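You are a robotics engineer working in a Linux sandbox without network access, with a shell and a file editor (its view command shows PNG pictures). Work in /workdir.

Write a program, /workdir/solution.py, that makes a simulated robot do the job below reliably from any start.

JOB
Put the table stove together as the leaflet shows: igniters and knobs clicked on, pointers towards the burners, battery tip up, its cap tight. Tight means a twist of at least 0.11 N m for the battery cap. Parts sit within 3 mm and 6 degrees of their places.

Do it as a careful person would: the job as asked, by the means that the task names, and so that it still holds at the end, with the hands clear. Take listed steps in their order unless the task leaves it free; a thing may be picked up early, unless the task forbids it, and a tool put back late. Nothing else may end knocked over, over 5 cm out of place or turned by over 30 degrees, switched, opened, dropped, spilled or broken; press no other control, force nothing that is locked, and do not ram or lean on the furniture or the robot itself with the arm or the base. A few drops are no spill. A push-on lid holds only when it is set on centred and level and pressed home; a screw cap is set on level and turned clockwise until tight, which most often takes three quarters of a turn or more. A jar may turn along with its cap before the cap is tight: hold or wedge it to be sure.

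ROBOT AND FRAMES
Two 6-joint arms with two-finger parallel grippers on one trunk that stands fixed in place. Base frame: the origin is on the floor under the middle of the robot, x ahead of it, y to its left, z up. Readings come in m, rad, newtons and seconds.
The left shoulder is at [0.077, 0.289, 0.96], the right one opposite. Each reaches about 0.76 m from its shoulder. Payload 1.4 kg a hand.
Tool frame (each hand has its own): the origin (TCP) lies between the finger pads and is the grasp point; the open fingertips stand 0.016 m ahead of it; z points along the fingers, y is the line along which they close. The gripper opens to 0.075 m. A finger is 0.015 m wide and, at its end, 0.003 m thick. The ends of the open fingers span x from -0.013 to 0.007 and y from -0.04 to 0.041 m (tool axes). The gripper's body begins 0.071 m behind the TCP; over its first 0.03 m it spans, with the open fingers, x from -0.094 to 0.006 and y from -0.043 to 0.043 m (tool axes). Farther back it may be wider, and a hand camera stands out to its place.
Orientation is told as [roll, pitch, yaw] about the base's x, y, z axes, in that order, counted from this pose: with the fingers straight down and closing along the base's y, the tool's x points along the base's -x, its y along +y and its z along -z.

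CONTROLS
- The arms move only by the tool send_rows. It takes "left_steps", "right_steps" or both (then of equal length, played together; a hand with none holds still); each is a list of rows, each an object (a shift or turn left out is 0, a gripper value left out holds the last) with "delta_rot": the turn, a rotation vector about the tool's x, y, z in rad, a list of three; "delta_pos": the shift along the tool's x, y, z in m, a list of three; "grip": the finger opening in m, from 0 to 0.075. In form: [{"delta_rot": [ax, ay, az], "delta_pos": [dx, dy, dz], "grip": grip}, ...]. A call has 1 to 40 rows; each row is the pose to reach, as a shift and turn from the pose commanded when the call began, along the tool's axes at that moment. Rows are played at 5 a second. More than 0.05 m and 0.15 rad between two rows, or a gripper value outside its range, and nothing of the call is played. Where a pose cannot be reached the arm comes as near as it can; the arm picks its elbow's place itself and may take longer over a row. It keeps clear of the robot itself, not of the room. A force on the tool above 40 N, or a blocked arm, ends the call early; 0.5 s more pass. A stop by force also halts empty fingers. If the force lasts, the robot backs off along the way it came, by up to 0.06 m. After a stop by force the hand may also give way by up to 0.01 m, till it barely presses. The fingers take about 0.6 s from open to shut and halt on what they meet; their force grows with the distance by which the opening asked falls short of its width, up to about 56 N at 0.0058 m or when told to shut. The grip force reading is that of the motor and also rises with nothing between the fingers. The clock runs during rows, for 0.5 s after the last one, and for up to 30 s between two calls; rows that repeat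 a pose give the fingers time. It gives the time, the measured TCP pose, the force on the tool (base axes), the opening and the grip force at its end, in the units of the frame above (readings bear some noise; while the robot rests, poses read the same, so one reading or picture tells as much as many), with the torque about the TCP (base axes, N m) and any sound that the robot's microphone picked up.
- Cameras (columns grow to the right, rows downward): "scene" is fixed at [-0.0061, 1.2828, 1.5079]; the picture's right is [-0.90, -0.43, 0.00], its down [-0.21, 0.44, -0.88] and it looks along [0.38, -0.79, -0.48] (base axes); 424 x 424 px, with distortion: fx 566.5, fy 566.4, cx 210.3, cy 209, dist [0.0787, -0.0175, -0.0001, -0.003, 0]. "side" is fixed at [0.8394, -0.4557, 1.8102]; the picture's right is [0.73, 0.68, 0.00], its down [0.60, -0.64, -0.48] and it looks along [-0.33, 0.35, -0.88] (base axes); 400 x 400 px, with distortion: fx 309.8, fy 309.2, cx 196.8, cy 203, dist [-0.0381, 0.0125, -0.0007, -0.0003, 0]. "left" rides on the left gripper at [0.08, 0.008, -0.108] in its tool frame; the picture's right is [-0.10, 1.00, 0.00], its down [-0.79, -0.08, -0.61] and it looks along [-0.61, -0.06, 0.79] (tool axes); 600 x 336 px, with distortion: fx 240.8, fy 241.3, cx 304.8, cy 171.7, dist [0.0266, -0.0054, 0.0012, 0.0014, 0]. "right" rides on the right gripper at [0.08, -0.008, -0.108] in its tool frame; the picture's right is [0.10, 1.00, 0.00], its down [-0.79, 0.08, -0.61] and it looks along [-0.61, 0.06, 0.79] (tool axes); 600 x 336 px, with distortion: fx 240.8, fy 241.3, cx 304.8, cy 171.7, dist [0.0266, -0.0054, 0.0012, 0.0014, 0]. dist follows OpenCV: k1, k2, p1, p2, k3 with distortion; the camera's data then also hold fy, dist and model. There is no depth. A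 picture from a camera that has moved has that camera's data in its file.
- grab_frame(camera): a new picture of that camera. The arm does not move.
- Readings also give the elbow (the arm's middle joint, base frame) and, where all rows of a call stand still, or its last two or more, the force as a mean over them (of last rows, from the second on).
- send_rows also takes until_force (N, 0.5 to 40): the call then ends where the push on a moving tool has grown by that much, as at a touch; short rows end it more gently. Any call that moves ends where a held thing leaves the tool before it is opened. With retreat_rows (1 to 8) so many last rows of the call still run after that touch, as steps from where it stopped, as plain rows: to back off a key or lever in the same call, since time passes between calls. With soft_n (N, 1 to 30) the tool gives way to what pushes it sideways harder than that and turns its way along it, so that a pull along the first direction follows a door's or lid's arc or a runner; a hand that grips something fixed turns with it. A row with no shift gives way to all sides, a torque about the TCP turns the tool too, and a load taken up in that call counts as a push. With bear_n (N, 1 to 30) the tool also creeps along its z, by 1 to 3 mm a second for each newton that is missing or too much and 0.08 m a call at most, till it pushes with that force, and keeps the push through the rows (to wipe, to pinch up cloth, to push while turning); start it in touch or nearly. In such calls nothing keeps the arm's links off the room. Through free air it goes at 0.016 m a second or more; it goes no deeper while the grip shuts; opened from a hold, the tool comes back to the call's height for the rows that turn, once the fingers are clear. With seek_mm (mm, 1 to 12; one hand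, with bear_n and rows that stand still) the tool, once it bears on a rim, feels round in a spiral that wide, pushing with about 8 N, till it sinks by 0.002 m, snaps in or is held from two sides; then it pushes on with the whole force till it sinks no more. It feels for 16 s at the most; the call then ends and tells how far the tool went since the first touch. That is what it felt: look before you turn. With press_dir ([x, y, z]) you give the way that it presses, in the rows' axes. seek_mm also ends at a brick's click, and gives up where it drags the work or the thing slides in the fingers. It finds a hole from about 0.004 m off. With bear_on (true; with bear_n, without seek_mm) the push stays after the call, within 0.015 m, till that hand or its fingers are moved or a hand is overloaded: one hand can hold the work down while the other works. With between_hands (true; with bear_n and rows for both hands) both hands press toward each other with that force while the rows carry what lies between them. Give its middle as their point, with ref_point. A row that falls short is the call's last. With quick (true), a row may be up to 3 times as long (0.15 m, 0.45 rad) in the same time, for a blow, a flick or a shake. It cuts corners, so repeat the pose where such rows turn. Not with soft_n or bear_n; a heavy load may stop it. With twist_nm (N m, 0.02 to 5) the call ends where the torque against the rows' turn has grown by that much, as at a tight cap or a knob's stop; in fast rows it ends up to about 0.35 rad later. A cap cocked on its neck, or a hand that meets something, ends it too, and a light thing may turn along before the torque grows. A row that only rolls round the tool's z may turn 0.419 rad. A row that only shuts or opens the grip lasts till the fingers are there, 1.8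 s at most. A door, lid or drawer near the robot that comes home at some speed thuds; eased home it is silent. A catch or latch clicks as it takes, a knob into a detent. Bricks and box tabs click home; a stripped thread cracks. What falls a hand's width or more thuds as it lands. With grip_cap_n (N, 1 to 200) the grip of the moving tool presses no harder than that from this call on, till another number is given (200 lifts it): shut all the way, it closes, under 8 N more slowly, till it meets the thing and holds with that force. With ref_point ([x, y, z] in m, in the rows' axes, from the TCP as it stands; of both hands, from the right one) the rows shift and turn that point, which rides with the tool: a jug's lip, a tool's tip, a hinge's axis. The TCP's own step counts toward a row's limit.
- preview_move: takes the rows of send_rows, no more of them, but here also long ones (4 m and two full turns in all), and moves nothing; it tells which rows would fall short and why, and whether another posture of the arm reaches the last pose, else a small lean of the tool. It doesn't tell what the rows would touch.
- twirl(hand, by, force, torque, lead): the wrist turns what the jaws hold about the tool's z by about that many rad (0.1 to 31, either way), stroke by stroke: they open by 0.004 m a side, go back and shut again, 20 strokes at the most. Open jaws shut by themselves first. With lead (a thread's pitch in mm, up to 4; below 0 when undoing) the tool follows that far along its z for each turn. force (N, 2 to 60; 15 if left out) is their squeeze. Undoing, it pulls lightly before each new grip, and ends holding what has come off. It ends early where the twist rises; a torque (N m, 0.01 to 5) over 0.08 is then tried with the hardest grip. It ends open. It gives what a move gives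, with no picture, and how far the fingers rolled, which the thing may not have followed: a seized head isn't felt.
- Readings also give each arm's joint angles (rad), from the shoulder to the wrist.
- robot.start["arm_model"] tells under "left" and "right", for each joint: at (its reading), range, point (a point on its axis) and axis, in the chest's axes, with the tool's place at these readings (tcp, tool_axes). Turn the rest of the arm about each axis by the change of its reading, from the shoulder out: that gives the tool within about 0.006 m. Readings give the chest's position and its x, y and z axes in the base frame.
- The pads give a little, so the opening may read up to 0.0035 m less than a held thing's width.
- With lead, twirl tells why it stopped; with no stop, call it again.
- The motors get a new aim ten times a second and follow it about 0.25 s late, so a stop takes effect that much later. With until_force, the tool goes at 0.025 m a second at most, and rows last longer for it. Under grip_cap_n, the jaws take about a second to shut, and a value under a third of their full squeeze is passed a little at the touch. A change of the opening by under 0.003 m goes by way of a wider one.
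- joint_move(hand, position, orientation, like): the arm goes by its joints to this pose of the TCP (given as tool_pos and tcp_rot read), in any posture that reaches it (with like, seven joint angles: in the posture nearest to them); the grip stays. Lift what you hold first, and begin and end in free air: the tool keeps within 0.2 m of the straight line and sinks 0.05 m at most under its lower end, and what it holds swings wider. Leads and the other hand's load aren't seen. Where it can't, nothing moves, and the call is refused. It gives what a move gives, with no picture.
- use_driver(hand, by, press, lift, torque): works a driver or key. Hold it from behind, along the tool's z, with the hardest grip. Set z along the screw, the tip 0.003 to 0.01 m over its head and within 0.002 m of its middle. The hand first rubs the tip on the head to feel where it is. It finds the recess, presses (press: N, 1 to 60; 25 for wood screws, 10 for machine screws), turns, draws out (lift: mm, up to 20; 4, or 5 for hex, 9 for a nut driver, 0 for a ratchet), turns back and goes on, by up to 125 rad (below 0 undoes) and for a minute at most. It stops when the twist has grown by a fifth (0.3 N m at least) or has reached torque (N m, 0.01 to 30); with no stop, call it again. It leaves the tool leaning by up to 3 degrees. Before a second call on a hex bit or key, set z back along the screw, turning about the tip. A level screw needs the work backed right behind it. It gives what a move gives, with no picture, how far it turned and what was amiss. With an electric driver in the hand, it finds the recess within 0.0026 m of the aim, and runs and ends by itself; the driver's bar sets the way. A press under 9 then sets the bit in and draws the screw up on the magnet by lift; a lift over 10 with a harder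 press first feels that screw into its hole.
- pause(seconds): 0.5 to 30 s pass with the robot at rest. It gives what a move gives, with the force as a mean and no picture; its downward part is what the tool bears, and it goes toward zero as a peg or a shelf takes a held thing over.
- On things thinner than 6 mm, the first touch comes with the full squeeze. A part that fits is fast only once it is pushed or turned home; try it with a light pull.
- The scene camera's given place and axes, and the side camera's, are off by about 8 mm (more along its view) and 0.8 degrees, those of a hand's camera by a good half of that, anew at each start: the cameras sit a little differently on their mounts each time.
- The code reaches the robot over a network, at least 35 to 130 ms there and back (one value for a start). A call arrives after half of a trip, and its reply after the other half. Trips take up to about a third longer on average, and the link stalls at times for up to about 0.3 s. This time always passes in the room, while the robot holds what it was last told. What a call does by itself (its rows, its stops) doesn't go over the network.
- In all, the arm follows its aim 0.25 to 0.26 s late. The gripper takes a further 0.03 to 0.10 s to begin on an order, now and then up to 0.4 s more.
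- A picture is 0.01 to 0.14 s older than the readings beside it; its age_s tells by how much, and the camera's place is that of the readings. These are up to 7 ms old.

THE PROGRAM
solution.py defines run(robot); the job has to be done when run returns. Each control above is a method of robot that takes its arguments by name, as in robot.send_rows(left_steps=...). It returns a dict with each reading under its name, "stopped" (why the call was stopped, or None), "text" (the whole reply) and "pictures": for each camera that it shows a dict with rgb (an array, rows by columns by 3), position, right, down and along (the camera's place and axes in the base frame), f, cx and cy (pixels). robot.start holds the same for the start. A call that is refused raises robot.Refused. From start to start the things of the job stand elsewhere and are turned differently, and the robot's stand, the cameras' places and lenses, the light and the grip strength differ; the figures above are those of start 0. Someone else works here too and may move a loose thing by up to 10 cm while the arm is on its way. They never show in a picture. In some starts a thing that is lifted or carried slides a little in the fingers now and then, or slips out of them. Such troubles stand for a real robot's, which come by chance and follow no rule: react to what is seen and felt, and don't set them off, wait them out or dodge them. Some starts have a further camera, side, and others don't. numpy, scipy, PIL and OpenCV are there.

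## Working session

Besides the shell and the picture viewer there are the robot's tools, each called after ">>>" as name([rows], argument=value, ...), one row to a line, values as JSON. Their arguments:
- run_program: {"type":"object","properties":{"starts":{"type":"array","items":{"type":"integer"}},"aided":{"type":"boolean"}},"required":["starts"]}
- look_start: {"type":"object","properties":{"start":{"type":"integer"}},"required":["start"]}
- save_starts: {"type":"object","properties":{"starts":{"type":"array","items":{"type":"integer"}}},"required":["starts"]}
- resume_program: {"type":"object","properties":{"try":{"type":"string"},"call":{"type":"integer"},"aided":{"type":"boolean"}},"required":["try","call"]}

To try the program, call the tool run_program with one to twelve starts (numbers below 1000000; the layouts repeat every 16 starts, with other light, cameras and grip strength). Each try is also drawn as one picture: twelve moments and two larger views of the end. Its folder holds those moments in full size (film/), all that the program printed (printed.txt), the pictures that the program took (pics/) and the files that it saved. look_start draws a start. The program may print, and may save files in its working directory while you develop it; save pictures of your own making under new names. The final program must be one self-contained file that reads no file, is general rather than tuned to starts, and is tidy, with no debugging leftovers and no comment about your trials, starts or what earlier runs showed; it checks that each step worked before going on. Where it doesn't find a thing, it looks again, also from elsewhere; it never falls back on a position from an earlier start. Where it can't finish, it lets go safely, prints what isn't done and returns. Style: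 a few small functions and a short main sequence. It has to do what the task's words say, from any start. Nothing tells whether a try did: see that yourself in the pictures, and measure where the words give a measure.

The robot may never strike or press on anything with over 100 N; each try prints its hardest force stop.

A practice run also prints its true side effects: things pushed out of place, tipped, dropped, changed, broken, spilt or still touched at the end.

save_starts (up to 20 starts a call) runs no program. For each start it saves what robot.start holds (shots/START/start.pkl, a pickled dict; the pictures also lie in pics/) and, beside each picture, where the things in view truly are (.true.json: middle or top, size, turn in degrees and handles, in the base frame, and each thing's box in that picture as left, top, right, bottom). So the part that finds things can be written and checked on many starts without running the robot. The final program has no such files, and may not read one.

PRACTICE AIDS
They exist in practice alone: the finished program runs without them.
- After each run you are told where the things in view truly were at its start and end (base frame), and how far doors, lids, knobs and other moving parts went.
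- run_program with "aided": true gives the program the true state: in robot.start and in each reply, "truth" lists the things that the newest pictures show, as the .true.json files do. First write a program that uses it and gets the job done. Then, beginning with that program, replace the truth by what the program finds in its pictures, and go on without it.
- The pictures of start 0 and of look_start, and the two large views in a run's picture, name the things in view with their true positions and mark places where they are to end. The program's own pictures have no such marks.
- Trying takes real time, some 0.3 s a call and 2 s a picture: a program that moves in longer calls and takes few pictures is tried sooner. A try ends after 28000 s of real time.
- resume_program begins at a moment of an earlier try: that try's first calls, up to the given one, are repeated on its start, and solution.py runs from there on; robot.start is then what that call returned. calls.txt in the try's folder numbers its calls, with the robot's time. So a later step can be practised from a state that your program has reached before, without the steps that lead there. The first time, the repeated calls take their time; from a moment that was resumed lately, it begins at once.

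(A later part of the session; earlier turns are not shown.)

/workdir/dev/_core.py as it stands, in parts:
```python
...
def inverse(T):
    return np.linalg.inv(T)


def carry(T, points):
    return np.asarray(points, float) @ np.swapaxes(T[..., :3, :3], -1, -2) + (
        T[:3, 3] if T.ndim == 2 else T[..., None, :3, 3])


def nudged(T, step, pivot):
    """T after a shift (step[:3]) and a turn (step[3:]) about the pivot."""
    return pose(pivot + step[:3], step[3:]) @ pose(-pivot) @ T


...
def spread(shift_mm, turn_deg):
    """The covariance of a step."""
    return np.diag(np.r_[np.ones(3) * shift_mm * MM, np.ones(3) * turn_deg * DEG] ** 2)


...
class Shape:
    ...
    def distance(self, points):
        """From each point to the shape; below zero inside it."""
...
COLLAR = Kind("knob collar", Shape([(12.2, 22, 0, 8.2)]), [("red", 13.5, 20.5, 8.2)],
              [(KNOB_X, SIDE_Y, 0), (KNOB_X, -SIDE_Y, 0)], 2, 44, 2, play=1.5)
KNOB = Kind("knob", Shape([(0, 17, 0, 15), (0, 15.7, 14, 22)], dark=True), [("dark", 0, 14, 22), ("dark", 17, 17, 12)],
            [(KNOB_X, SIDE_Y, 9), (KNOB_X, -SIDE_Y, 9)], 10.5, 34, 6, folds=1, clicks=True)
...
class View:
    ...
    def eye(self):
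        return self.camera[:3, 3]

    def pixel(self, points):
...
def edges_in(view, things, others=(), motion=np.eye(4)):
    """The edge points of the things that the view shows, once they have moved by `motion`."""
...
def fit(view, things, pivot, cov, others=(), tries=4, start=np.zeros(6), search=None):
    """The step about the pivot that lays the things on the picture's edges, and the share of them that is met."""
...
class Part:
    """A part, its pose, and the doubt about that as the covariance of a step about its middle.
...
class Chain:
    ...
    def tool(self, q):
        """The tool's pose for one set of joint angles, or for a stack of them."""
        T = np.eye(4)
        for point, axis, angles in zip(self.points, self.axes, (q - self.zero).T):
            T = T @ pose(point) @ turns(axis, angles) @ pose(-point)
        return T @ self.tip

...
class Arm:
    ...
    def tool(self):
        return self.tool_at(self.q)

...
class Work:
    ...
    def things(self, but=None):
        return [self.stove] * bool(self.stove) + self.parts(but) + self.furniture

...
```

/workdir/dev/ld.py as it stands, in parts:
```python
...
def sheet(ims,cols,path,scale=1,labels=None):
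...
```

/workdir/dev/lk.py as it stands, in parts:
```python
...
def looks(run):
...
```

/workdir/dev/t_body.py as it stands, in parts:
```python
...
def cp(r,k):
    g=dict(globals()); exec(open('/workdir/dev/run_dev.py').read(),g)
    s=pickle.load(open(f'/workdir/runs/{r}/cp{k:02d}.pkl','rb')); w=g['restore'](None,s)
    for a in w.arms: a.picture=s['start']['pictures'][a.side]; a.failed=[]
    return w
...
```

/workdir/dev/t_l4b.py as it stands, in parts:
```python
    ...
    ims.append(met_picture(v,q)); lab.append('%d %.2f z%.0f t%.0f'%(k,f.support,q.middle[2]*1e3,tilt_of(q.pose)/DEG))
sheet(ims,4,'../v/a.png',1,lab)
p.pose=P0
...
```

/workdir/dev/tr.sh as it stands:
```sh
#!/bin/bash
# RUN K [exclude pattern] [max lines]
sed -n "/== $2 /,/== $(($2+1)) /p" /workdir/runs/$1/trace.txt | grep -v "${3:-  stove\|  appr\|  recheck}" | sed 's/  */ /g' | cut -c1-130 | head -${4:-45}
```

```bash
cd /workdir; F='  stove\|  appr\|  recheck\|File\|^    \|\^\^\|Error\|^$\|solution.py'; bash dev/tr.sh 024_start1125 2 "$F" 50;  bash dev/tr.sh 024_start1125 3 "$F\| load \| push " 50; echo; bash dev/tr.sh 024_start1124 16 "$F" 22
```

```text
113 == 2 igniter cpu 57
113 plan right 8.9 False
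123 inspect False 0.46 moved 0.0 0.0 0.0 at 368.3 -64.9 753.5 tilt 42
123 plan left 14.6 True
128 inspect True 0.43 moved -1.0 -1.5 0.7 at 384.0 282.5 745.4 tilt 80
128 plan left 8.7 True
138 picked left z 745.2 pitch 40 gap 10.7
140 load 0.00 sur 0.0 step 0.0 0.0 0.0 at 3.0 1.9 37.2 tilt 1.4 gap 10.7
142 load 0.00 sur 0.0 step 0.0 0.0 0.0 at 3.0 0.4 30.9 tilt 0.9 gap 10.7
144 load 0.00 sur 0.0 step 0.0 0.0 0.0 at -0.6 0.6 12.9 tilt 0.3 gap 10.7
147 send {'bear_n': 3} t383 F -1.6 1.1 5.2 Mz 0.09 []
148 load 0.00 sur 0.0 step 0.0 0.0 0.0 at 0.4 -1.5 8.5 tilt 2.2 gap 10.7
150 send {'bear_n': 8, 'seek_mm': 5} t398 F 0.4 0.5 1.6 Mz 0.11 stopped in row 7 (left hand): it sank and bears again, or is held 
151 load 0.00 sur 0.0 step 0.0 0.0 0.0 at 21.7 -13.4 1.0 tilt 7.9 gap 10.6
153 load 0.00 sur 0.0 step 0.0 0.0 0.0 at 19.9 -13.1 15.5 tilt 7.7 gap 10.6
155 load 0.00 sur 0.0 step 0.0 0.0 0.0 at -0.7 -0.8 27.7 tilt 0.9 gap 10.7
158 load 0.00 sur 0.0 step 0.0 0.0 0.0 at 0.4 0.6 14.0 tilt 0.1 gap 10.7
161 send {'bear_n': 3} t414 F -2.6 1.1 4.5 Mz 0.03 []
162 load 0.00 sur 0.0 step 0.0 0.0 0.0 at 0.1 -0.2 1.9 tilt 1.3 gap 10.7
163 push -0.0 -0.0 -8.0 F 1.4 0.1 6.7 moved -0.2 0.5 -2.4 
164 push -0.0 -0.0 -13.0 F 1.3 0.1 9.9 moved -0.7 0.5 -4.4 
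165 push -0.0 -0.0 -19.0 F -1.3 1.0 14.9 moved -1.4 1.4 -6.9 
166 push -0.0 -0.0 -25.0 F 2.7 0.9 18.9 moved -1.8 1.5 -8.4 
169 sits False
169 plan left 3.6 True
173 inspect True 0.64 moved 0.1 -0.1 -0.5 at 565.1 60.5 817.2 tilt 0
173 plan left 3.6 True
179 send t452 F 4.6 -2.4 4.5 Mz 0.09 snap []
180 send t454 F -2.5 1.0 -3.3 Mz -0.01 pop []
180 picked left z 816.6 pitch -22 gap 10.5
182 load 0.88 sur 0.1 step -0.0 -0.0 0.0 at 0.9 -3.6 40.7 tilt 0.7 gap 10.5
184 load 0.86 sur 0.1 step 0.0 -0.0 0.0 at -1.8 0.7 20.2 tilt 0.6 gap 10.5
188 load 0.85 sur 0.1 step 0.0 0.0 0.0 at 1.2 -0.1 16.8 tilt 0.3 gap 10.5
193 load 0.92 sur 0.1 step 0.0 -0.0 0.0 at -0.1 0.5 10.9 tilt 0.1 gap 10.5
196 send {'bear_n': 3} t486 F 2.5 -2.0 7.2 Mz 0.08 snap []
197 load 0.63 sur 0.2 step 0.1 -0.0 0.0 at 0.6 -0.6 0.2 tilt 0.5 gap 10.5
200 sits True
200 == 3 igniter cpu 134
200 == 3 igniter cpu 134
249 search 1 []
253 inspect True 0.70 moved -1.7 0.2 -0.7 at 404.8 -4.6 748.1 tilt 0
266 picked left z 748.1 pitch -10 gap 31.6
280 inspect True 0.63 moved -1.0 -0.7 0.4 at 366.0 -204.3 748.3 tilt 21
289 picked left z 748.7 pitch -25 gap 41.1
304 inspect True 0.54 moved 0.0 0.6 0.9 at 369.4 95.2 745.0 tilt 26
314 picked left z 745.3 pitch -10 gap 56.6
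330 inspect True 0.40 moved -1.4 -0.8 -1.1 at 366.0 -97.1 739.2 tilt 0
340 picked left z 738.5 pitch -65 gap 12.6
350 way clear -83.6 -0.0 0.0
375 drag right -83.6 -0.0 0.0 got -85.0 -4.7 0.0 gap 22.9 pitch 59
377 try: r=g(*a,**kw)
378 END cpu 197

135 == 16 battery cpu 54
135 plan right 26.5 False
138 inspect True 0.47 moved 3.4 0.8 -2.0 at 685.0 -256.2 746.0 tilt 48
138 way clear 24.7 24.7 0.0
147 push 8.5 8.5 0.0 F -16.5 -14.3 6.1 moved -5.3 -6.3 0.6 
148 push 9.4 9.6 0.0 F -16.6 -15.3 6.8 moved -6.2 -7.1 0.9 
149 push 10.5 10.8 0.0 F -18.3 -15.9 5.9 moved -6.6 -7.2 1.2 
150 push 11.7 12.1 0.0 F -19.7 -17.3 5.7 moved -6.5 -7.2 1.3 
151 push 12.8 13.4 0.0 F -18.1 -17.7 6.1 moved -6.6 -7.2 1.7 
152 push 14.0 14.7 0.0 F -21.4 -20.6 7.7 moved -6.8 -7.6 2.0 
153 push 15.1 16.0 0.0 F -18.0 -15.8 2.8 moved -7.0 -6.3 2.0 
154 push 15.8 16.5 0.0 F -15.7 -14.0 0.6 moved -5.4 -5.4 2.0 
155 push 16.0 16.6 0.0 F -14.9 -13.7 0.2 moved -5.9 -6.0 1.9 
156 push 16.2 16.8 0.0 F -19.8 -17.7 3.5 moved -8.6 -8.8 1.5 
157 push 16.8 17.5 0.0 F -17.3 -14.8 3.0 moved -6.7 -7.4 1.5 
158 drag right 24.7 24.7 0.0 got 24.4 24.8 -0.0 gap 22.5 pitch 54
160 == 17 battery cap cpu 84
```

```bash
cd /workdir; F='  stove\|  appr\|  recheck\|File\|^    \|\^\^\|Error\|^$\|solution.py'; for k in 13 14 15; do bash dev/tr.sh 024_start1131 $k "$F" 42; done | cut -c1-105
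```

```text
964 == 13 knob collar cpu 225
964 plan right 4.7 True
968 inspect True 0.54 moved -16.2 -7.9 2.0 at 402.1 231.5 750.1 tilt 21
968 plan right 3.7 True
985 picked right z 750.5 pitch -45 gap 42.6
987 load 0.79 sur 0.9 step 0.1 0.1 0.5 at 4.1 -5.1 37.4 tilt 0.6 gap 42.6 UNSURE
990 load 0.78 sur 0.8 step 0.1 0.1 0.5 at 1.4 0.7 25.5 tilt 0.6 gap 42.6 UNSURE
993 load 0.69 sur 0.8 step 0.1 0.2 0.5 at -0.4 -0.0 5.4 tilt 0.2 gap 42.6 UNSURE
996 send {'bear_n': 3} t2356 F 1.6 0.6 5.8 Mz -0.06 []
997 load 0.69 sur 0.8 step 0.1 0.1 0.5 at -1.1 0.4 1.0 tilt 0.2 gap 42.6 UNSURE
1005 sits False 0.80 0.5 1.4 0.5 tilt 0.2 yaw -0.0
1005 plan left 4.8 True
1009 inspect True 0.72 moved 2.1 -2.5 -1.0 at 633.7 -4.2 805.0 tilt 0
1009 plan left 5.3 True
1020 picked left z 803.9 pitch -48 gap 42.6
1022 load 0.66 sur 1.1 step -0.1 0.0 0.2 at 1.0 1.4 26.6 tilt 1.1 gap 42.6 UNSURE
1025 load 0.69 sur 1.2 step -0.3 0.1 0.2 at 0.7 1.4 23.8 tilt 0.9 gap 42.6 UNSURE
1029 load 0.64 sur 1.0 step -0.1 -0.0 0.2 at -0.3 -1.0 6.1 tilt 1.4 gap 42.6 UNSURE
1032 ease -0.2 -0.9 2.1
1032 send {'bear_n': 3} t2423 F -7.9 1.7 5.8 Mz 0.09 []
1033 load 0.59 sur 1.0 step -0.1 0.1 0.1 at 1.2 -2.5 -0.8 tilt 0.5 gap 42.6 UNSURE
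1037 sits True 0.79 0.5 -1.1 0.3 tilt 0.7 yaw -0.0
1037 Traceback (most recent call last):
1037 == 14 knob cpu 234
1037 == 14 knob cpu 234
1037 plan right 7.2 False
1042 inspect True 0.48 moved 3.9 -1.3 0.5 at 530.0 -334.1 748.6 tilt 0
1042 plan right 2.7 True
1052 picked right z 749.2 pitch -28 gap 32.2
1054 load 0.58 sur 0.9 step 0.1 0.1 -0.2 at -3.0 2.5 33.2 tilt 1.7 gap 32.2 yaw 2.1
1057 load 0.59 sur 0.8 step 0.1 0.1 -0.2 at 1.5 0.5 28.0 tilt 0.6 gap 32.2 yaw 0.2
1060 load 0.54 sur 0.8 step -0.0 0.1 -0.1 at 0.3 0.1 16.7 tilt 0.1 gap 32.2 yaw 0.3
1063 send {'bear_n': 3} t2497 F 2.1 3.2 7.3 Mz -0.14 snap []
1064 load 0.57 sur 1.1 step 0.1 0.2 -0.1 at 0.1 -0.6 0.3 tilt 1.2 gap 32.2 UNSURE yaw 0.2
1067 sits True
1067 Traceback (most recent call last):
1067 == 15 knob cpu 243
1067 == 15 knob cpu 243
1067 plan left 10.3 False
1072 inspect True 0.34 moved -12.2 0.0 2.5 at 492.9 140.1 750.7 tilt 13
1072 plan left 10.0 False
1081 picked left z 750.0 pitch -10 gap 32.3
1083 load 0.27 sur 0.6 step 0.2 0.0 0.0 at -193.8 271.2 -39.9 tilt 1.6 gap 32.3 UNSURE yaw 109.7
1085 load 0.28 sur 0.7 step 0.2 0.0 -0.0 at -191.4 274.7 -48.2 tilt 0.3 gap 32.3 UNSURE yaw 108.6
1087 load 0.27 sur 0.7 step 0.1 0.0 -0.2 at -190.0 274.7 -59.6 tilt 0.9 gap 32.3 UNSURE yaw 108.7
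1090 plan left 4.7 True
1093 inspect True 0.53 moved 0.2 -1.3 -1.8 at 442.1 272.3 752.1 tilt 0
1093 plan left 4.8 True
1102 picked left z 753.1 pitch -45 gap 32.7
1104 load 0.57 sur 0.3 step 0.0 -0.2 0.2 at 2.7 6.0 35.2 tilt 0.8 gap 32.7 UNSURE yaw 2.0
1107 load 0.57 sur 0.3 step 0.1 -0.1 0.2 at -0.1 0.2 21.1 tilt 0.2 gap 32.7 UNSURE yaw 0.1
1110 load 0.53 sur 0.3 step 0.1 -0.2 0.2 at 0.7 -0.4 16.2 tilt 0.3 gap 32.7 UNSURE yaw -0.1
1113 send {'bear_n': 3} t2619 F 3.9 -0.9 4.5 Mz 0.07 []
1114 load 0.59 sur 0.3 step 0.0 -0.1 0.1 at 5.7 -3.1 13.7 tilt 1.9 gap 32.7 UNSURE yaw -0.4
1116 load 0.56 sur 0.2 step 0.0 -0.1 0.2 at 8.5 -4.1 30.2 tilt 2.5 gap 32.7 UNSURE yaw -0.4
1118 load 0.57 sur 0.3 step 0.1 -0.1 0.2 at 0.1 -0.3 25.7 tilt 0.1 gap 32.7 UNSURE yaw 0.2
1122 load 0.58 sur 0.3 step 0.1 -0.2 0.2 at -0.1 0.4 15.2 tilt 0.3 gap 32.7 UNSURE yaw -0.2
1125 send {'bear_n': 3} t2641 F 1.0 -0.9 4.9 Mz 0.03 []
1126 load 0.56 sur 0.4 step 0.1 -0.0 0.1 at 6.5 -3.6 13.4 tilt 2.1 gap 32.7 UNSURE yaw -0.3
1128 load 0.56 sur 0.3 step 0.1 -0.1 0.2 at 7.2 -4.4 28.2 tilt 2.3 gap 32.7 UNSURE yaw -0.3
1131 load 0.56 sur 0.3 step 0.0 -0.2 0.2 at 1.3 -0.9 34.3 tilt 0.4 gap 32.7 UNSURE yaw -0.0
1135 load 0.56 sur 0.3 step 0.0 -0.2 0.2 at 0.0 -0.4 14.4 tilt 0.2 gap 32.7 UNSURE yaw -0.1
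1138 ease -0.5 -0.8 2.0
1138 send {'bear_n': 3} t2666 F -0.6 0.3 5.5 Mz 0.10 []
1139 load 0.56 sur 0.4 step 0.1 -0.0 0.1 at 6.5 -3.2 13.6 tilt 2.0 gap 32.7 UNSURE yaw -0.6
1141 load 0.57 sur 0.3 step 0.1 -0.2 0.2 at 6.4 -3.3 28.0 tilt 2.0 gap 32.7 UNSURE yaw -0.5
1143 load 0.55 sur 0.3 step 0.1 -0.1 0.1 at 0.0 0.1 30.0 tilt 0.2 gap 32.7 UNSURE yaw -0.0
1146 load 0.56 sur 0.3 step 0.1 -0.2 0.2 at 0.3 -0.1 14.5 tilt 0.2 gap 32.7 UNSURE yaw 0.1
1149 ease -0.5 -1.4 1.7
1149 send {'bear_n': 3} t2685 F 2.7 -0.3 5.1 Mz 0.07 []
1150 load 0.54 sur 0.3 step 0.1 -0.1 0.2 at 5.7 -3.8 13.5 tilt 2.3 gap 32.7 UNSURE yaw -0.7
1151 TROUBLE place it did not go home
1153 load 0.53 sur 0.4 step 0.0 -0.2 0.1 at -24.0 83.3 -3.3 tilt 2.1 gap 32.7 yaw -10.0
1155 load 0.55 sur 0.3 step 0.0 -0.2 0.2 at -21.1 78.0 7.6 tilt 0.2 gap 32.7 yaw -11.4
1160 load 0.53 sur 0.4 step -0.0 -0.2 0.1 at -21.1 76.6 -5.5 tilt 0.4 gap 32.7 yaw -11.3
1164 plan left 9.3 True
1167 inspect True 0.56 moved 4.0 0.9 -0.3 at 615.9 75.3 804.1 tilt 0
1167 plan left 9.4 True
1182 picked left z 804.8 pitch -53 gap 32.1
```

```bash
cd /workdir; F='  stove\|  appr\|  recheck\|File\|^    \|\^\^\|Error\|^$\|solution.py'; bash dev/tr.sh 024_start1131 15 "$F" 100 | tail -n +43 | cut -c1-105; H=0 python dev/lk.py 024_start1131:993,1029,1060,1110,1114,1143
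```

```text
1184 load 0.47 sur 0.4 step 0.1 -0.1 -0.0 at -0.7 -0.7 35.7 tilt 0.6 gap 32.1 UNSURE yaw -1.2
1186 load 0.46 sur 0.4 step 0.1 -0.1 0.0 at 1.1 -0.7 30.2 tilt 0.3 gap 32.1 UNSURE yaw -0.2
1191 load 0.45 sur 0.3 step 0.0 -0.1 -0.0 at -0.6 0.8 14.1 tilt 0.2 gap 32.1 UNSURE yaw -0.4
1194 ease 0.7 -1.8 2.2
1194 send {'bear_n': 3} t2781 F -0.8 0.7 4.0 Mz 0.09 []
1195 load 0.41 sur 0.5 step 0.1 -0.0 -0.1 at 8.7 -4.7 12.1 tilt 2.8 gap 32.1 UNSURE yaw -0.6
1197 load 0.44 sur 0.4 step 0.0 -0.1 0.0 at 10.4 -2.5 25.4 tilt 2.9 gap 32.1 UNSURE yaw -0.4
1199 load 0.47 sur 0.4 step 0.1 -0.1 -0.0 at 1.7 -0.8 30.2 tilt 0.7 gap 32.1 UNSURE yaw -0.1
1202 load 0.46 sur 0.4 step 0.1 -0.1 -0.0 at 0.8 0.5 15.7 tilt 0.3 gap 32.1 UNSURE yaw -0.0
1205 ease 0.2 -0.7 2.1
1205 send {'bear_n': 3} t2800 F 0.7 -0.5 5.3 Mz 0.09 []
1206 load 0.44 sur 0.5 step 0.1 -0.0 -0.1 at 7.1 -4.0 12.1 tilt 2.6 gap 32.1 UNSURE yaw -0.7
1208 load 0.45 sur 0.4 step 0.0 -0.1 0.0 at 10.3 -3.7 25.2 tilt 3.1 gap 32.1 UNSURE yaw -0.5
1210 load 0.46 sur 0.4 step 0.1 -0.1 0.0 at 0.4 -1.2 28.1 tilt 0.4 gap 32.1 UNSURE yaw -0.2
1212 load 0.45 sur 0.4 step 0.0 -0.1 -0.0 at -0.6 0.7 14.2 tilt 0.2 gap 32.1 UNSURE yaw 0.1
1215 ease -0.4 -0.6 2.1
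1215 send {'bear_n': 3} t2816 F -0.5 -0.3 4.4 Mz 0.08 []
1216 load 0.43 sur 0.5 step 0.1 -0.0 -0.1 at 6.7 -3.2 11.8 tilt 2.4 gap 32.1 UNSURE yaw -0.7
1218 load 0.46 sur 0.4 step -0.0 -0.1 0.0 at 10.4 -4.9 36.0 tilt 3.2 gap 32.1 UNSURE yaw -0.7
1220 load 0.46 sur 0.4 step 0.1 -0.1 0.0 at -0.3 0.0 22.9 tilt 0.2 gap 32.1 UNSURE yaw -0.1
1223 load 0.46 sur 0.4 step 0.1 -0.1 -0.0 at 0.5 0.5 15.2 tilt 0.3 gap 32.1 UNSURE yaw 0.2
1226 send {'bear_n': 3} t2835 F 4.7 -1.2 4.3 Mz 0.08 []
1227 load 0.43 sur 0.4 step 0.1 -0.0 -0.1 at 4.6 -4.7 11.8 tilt 2.5 gap 32.1 UNSURE yaw -0.8
1228 TROUBLE place it did not go home
1230 load 0.44 sur 0.4 step 0.3 -0.1 0.1 at -49.0 92.9 21.2 tilt 1.1 gap 32.1 UNSURE yaw 61.6
1232 load 0.34 sur 0.3 step 0.2 0.0 0.0 at -57.6 -91.2 12.7 tilt 0.9 gap 32.1 UNSURE yaw 63.3
1236 load 0.48 sur 0.4 step 0.2 -0.1 0.1 at -57.3 -87.9 -5.3 tilt 0.6 gap 32.1 UNSURE yaw 63.9
1240 plan right 11.0 False
1245 inspect True 0.47 moved 7.2 0.3 -3.3 at 583.6 -89.6 803.3 tilt 0
1245 plan right 11.3 False
1257 picked right z 803.0 pitch -25 gap 32.2
1259 load 0.61 sur 0.9 step 0.2 0.1 0.8 at -109.8 -186.2 -39.9 tilt 1.2 gap 32.2 yaw -11.5
1261 load 0.61 sur 0.9 step 0.2 0.1 0.8 at -108.1 -189.0 -46.0 tilt 0.0 gap 32.2 UNSURE yaw -11.3
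1264 load 0.57 sur 1.0 step 0.1 0.1 0.8 at -109.9 -187.9 -57.9 tilt 0.3 gap 32.2 UNSURE yaw -11.7
1267 plan right 5.1 True
1271 inspect True 0.50 moved -1.7 2.5 -0.3 at 509.6 -379.3 749.0 tilt 0
1271 plan right 5.1 True
1282 picked right z 750.4 pitch -45 gap 32.5
1284 load 0.55 sur 0.4 step -0.1 -0.0 -0.1 at -4.2 2.9 26.6 tilt 0.5 gap 32.5 UNSURE yaw 1.2
1287 load 0.60 sur 0.3 step -0.1 0.0 -0.2 at -0.4 0.6 29.3 tilt 0.5 gap 32.5 UNSURE yaw -0.2
1292 load 0.56 sur 0.3 step -0.1 0.0 -0.1 at -0.3 -0.0 17.7 tilt 0.0 gap 32.5 UNSURE yaw -0.1
1295 send {'bear_n': 3} t3006 F 0.5 1.5 4.7 Mz -0.11 snap []
1296 load 0.44 sur 0.6 step 0.2 0.1 0.2 at 2.5 1.1 1.3 tilt 0.6 gap 32.5 UNSURE yaw 0.3
1300 sits True
1300 Traceback (most recent call last):
1301 END cpu 299
```

View /workdir/v/a.png

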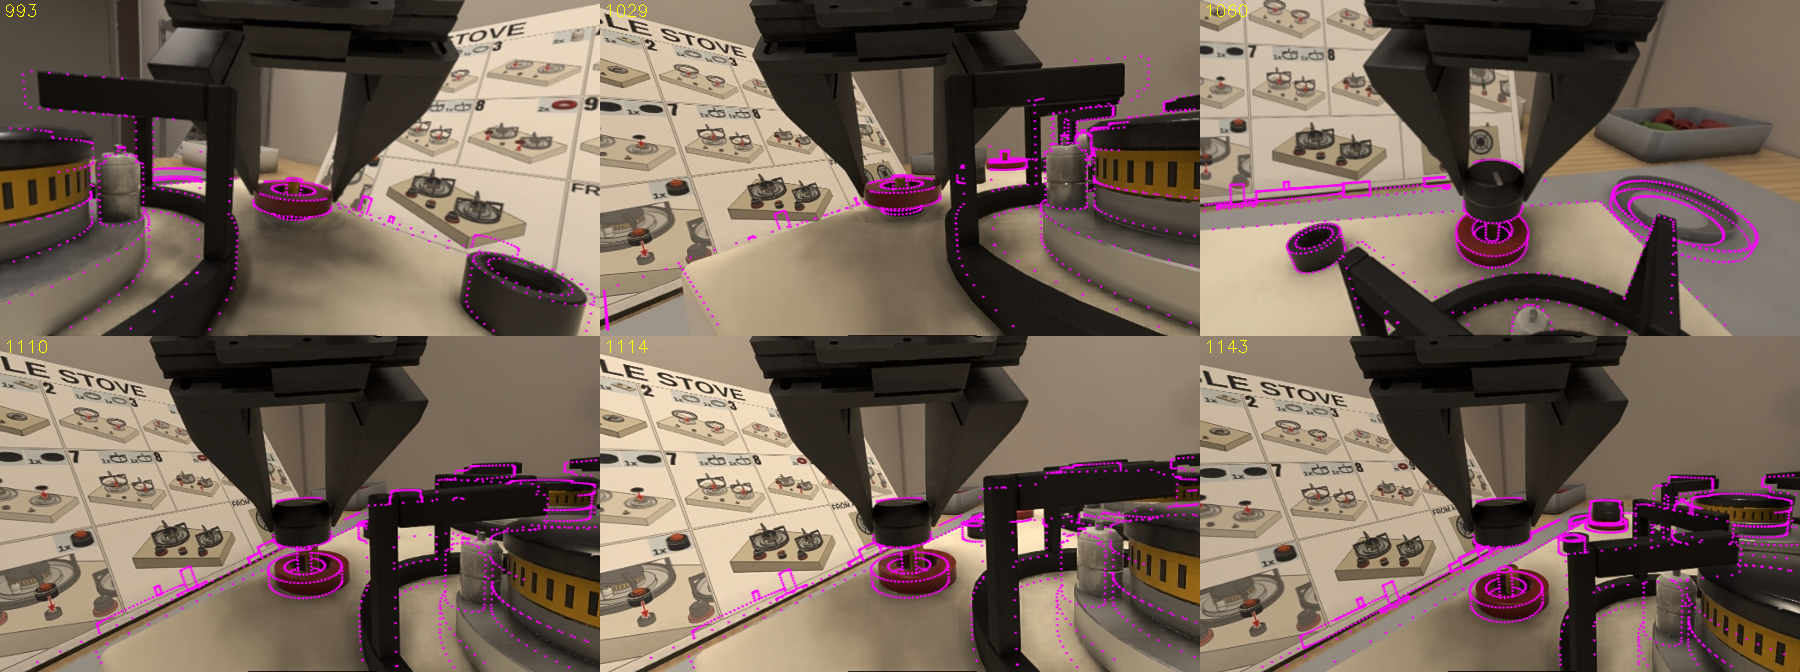

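```bash
cd /workdir/dev; cat > t_near.py <<'E'
from t_body import *
ims=[];lab=[]
for run,c,ks in (('024_start1131',13,(990,993,1025,1029)),('024_start1131',15,(1104,1110,1114,1143,1191,1292)),):
    w=cp(run,c); A=looks(run)
    for k in ks:
        v=A[k].view; piv=v.tool[:3,3]; out=[]
        for lim in (0,0.05,0.08):
            near=[p for p in w.fitted if p.shape.distance(carry(inverse(p.pose),v.eye[None]))[0]<lim]; far=[p for p in w.fitted if p not in near]
            f=fit(v,[w.stove,*far],piv,spread(2.5,.6),near+[Part(KNOB if c==15 else COLLAR,A[k].things[-1][1],None)])
            out.append('%d %.2f %4d sur%.1f %s sd %s'%(len(near),f.support,f.length,f.surprise,(f.step[:3]*1e3).round(1),(np.sqrt(np.diag(f.cov))[:3]*1e3).round(1)) if lim==0.08 else '%.2f %4d'%(f.support,f.length))
        print(k,' | '.join(out))
        if k in (993,1029,1110,1114,1191,1292):
            M=nudged(np.eye(4),f.step,piv); im=v.rgb.copy(); e=edges_in(v,[w.stove,*far],near,M); im=cv2.resize(im,None,fx=1,fy=1)
            for u in v.pixel(carry(M,e.points)): cv2.circle(im,tuple(np.round(u*16).astype(int)),12,(0,255,0),-1,cv2.LINE_AA,4)
            ims.append(np.ascontiguousarray(im[::-1,::-1])); lab.append(k)
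sheet(ims,3,'../v/a.png',1,lab)
E
python t_near.py
```

```text
990 0.39 2578 | 0.39 2578 | 5 0.49 1620 sur1.2 [-0.2  1.6 -0.7] sd [0.1 0.2 0.2]
993 0.46 2969 | 0.46 2969 | 6 0.56 1857 sur1.1 [-0.6  1.4 -0.1] sd [0.1 0.1 0.2]
1025 0.47 3164 | 0.47 3164 | 1 0.55 2351 sur1.3 [ 0.3 -2.3 -1.5] sd [0.1 0.4 0.2]
1029 0.36 3191 | 0.36 3191 | 1 0.45 2278 sur0.9 [-0.4  0.6 -1. ] sd [0.1 0.1 0.2]
1104 0.45 3580 | 0.45 3580 | 1 0.54 2836 sur2.0 [-3.1 -1.2  2.1] sd [0.2 0.3 0.2]
1110 0.41 3338 | 0.41 3338 | 1 0.47 2505 sur2.2 [-4.2 -1.1  2.2] sd [0.1 0.3 0.2]
1114 0.42 3421 | 0.42 3421 | 1 0.51 2145 sur2.2 [-4.4 -1.3  2.4] sd [0.1 0.3 0.2]
1143 0.41 3777 | 0.41 3777 | 1 0.51 3055 sur2.0 [-3.6 -1.5  1.9] sd [0.1 0.3 0.2]
1191 0.40 3693 | 0.40 3693 | 0 0.40 3693 sur2.0 [-4.4 -0.9 -0.1] sd [0.2 0.3 0.1]
1292 0.36 2662 | 0.36 2662 | 4 0.50 1645 sur1.0 [1.3 0.6 1.4] sd [0.2 0.2 0.2]
```

View /workdir/v/a.png

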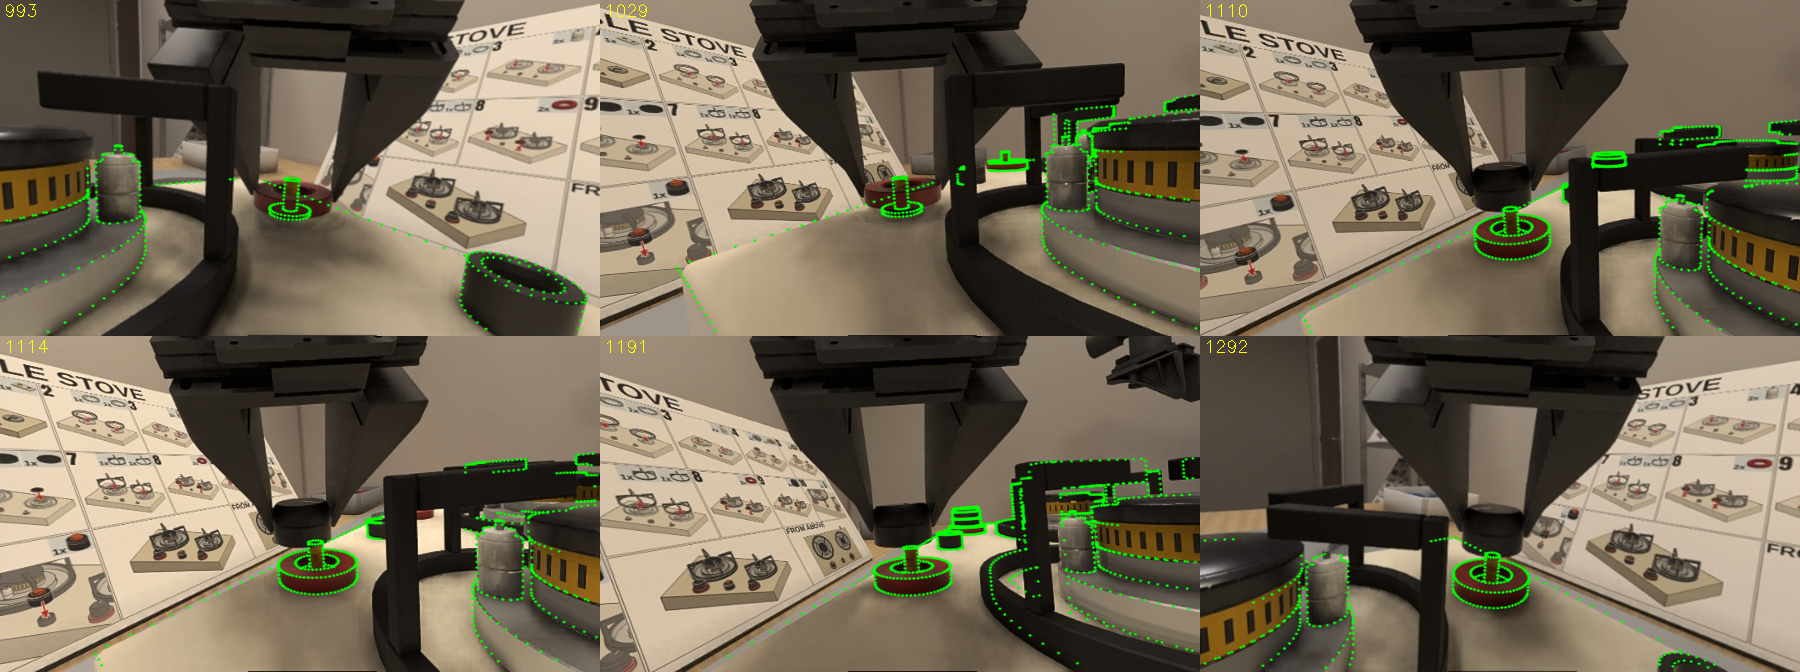

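```bash
cd /workdir; bash dev/tr.sh 024_start1131 1 "zzzz" 34 | cut -c1-100;  H=110 S=320 python dev/lk.py 024_start1131:128-150
```

```text
128 == 1 small spill ring cpu 49
128 plan left 5.7 True
131 stove 0.60 len 974 sur 2.2 step 12.5 0.2 -0.3
133 stove 0.77 len 267 sur 1.0 step 0.7 1.0 1.4
133 inspect True 0.38 moved -8.0 -8.6 1.9 at 676.3 221.6 766.9 tilt 0
133 plan left 6.0 True
135 appr -0.0 -0.6 -2.4 | 0.4 0.1 0.0
136 recheck 0.26 sur 2.6 step -1.6 -0.3 0.5 
137 appr -6.7 1.8 -16.4 | 0.1 1.8 0.1
138 appr 4.4 -1.4 12.8 | 0.1 -1.3 -0.0
139 appr 1.7 0.7 5.9 | -0.3 -0.3 0.1
140 TROUBLE recheck it has been moved
140 TROUBLE pick it has been moved
140 plan left 5.9 True
142 stove 0.61 len 1155 sur 2.3 step 1.1 1.5 0.5
144 stove 0.66 len 307 sur 0.8 step -0.4 -0.0 -0.7
144 inspect True 0.41 moved 4.4 -10.0 -6.6 at 679.3 211.3 760.8 tilt 0
144 plan left 6.1 True
146 appr -2.1 -0.6 -6.9 | 0.2 0.7 -0.1
147 recheck 0.42 sur 4.1 step -2.1 -1.7 -2.3 
148 appr -4.2 0.3 -10.8 | 0.3 1.2 -0.4
149 appr 2.4 -0.5 9.3 | -0.1 -0.9 0.2
150 appr -0.9 0.1 1.1 | 0.1 0.0 -0.1
151 recheck 0.38 sur 3.8 step -0.7 0.0 -1.8 
152 appr 1.8 -0.2 3.0 | -0.2 -0.7 0.2
153 appr 2.5 -0.1 6.0 | -0.1 -0.4 0.0
154 appr 2.2 -0.3 2.6 | -0.1 -0.4 -0.0
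155 appr -1.4 0.8 -2.4 | -0.2 0.3 0.1
156 recheck 0.37 sur 3.4 step -0.6 -0.2 -1.4 
157 appr 1.1 -1.6 1.5 | -0.1 -0.1 0.1
158 appr -4.1 0.6 -6.5 | 0.1 0.8 -0.3
159 appr 0.3 0.4 -1.3 | -0.0 -0.2 0.2
160 recheck 0.37 sur 2.5 step -0.3 -0.1 -0.8 
163 picked left z 757.2 pitch -35 gap 1.4
```

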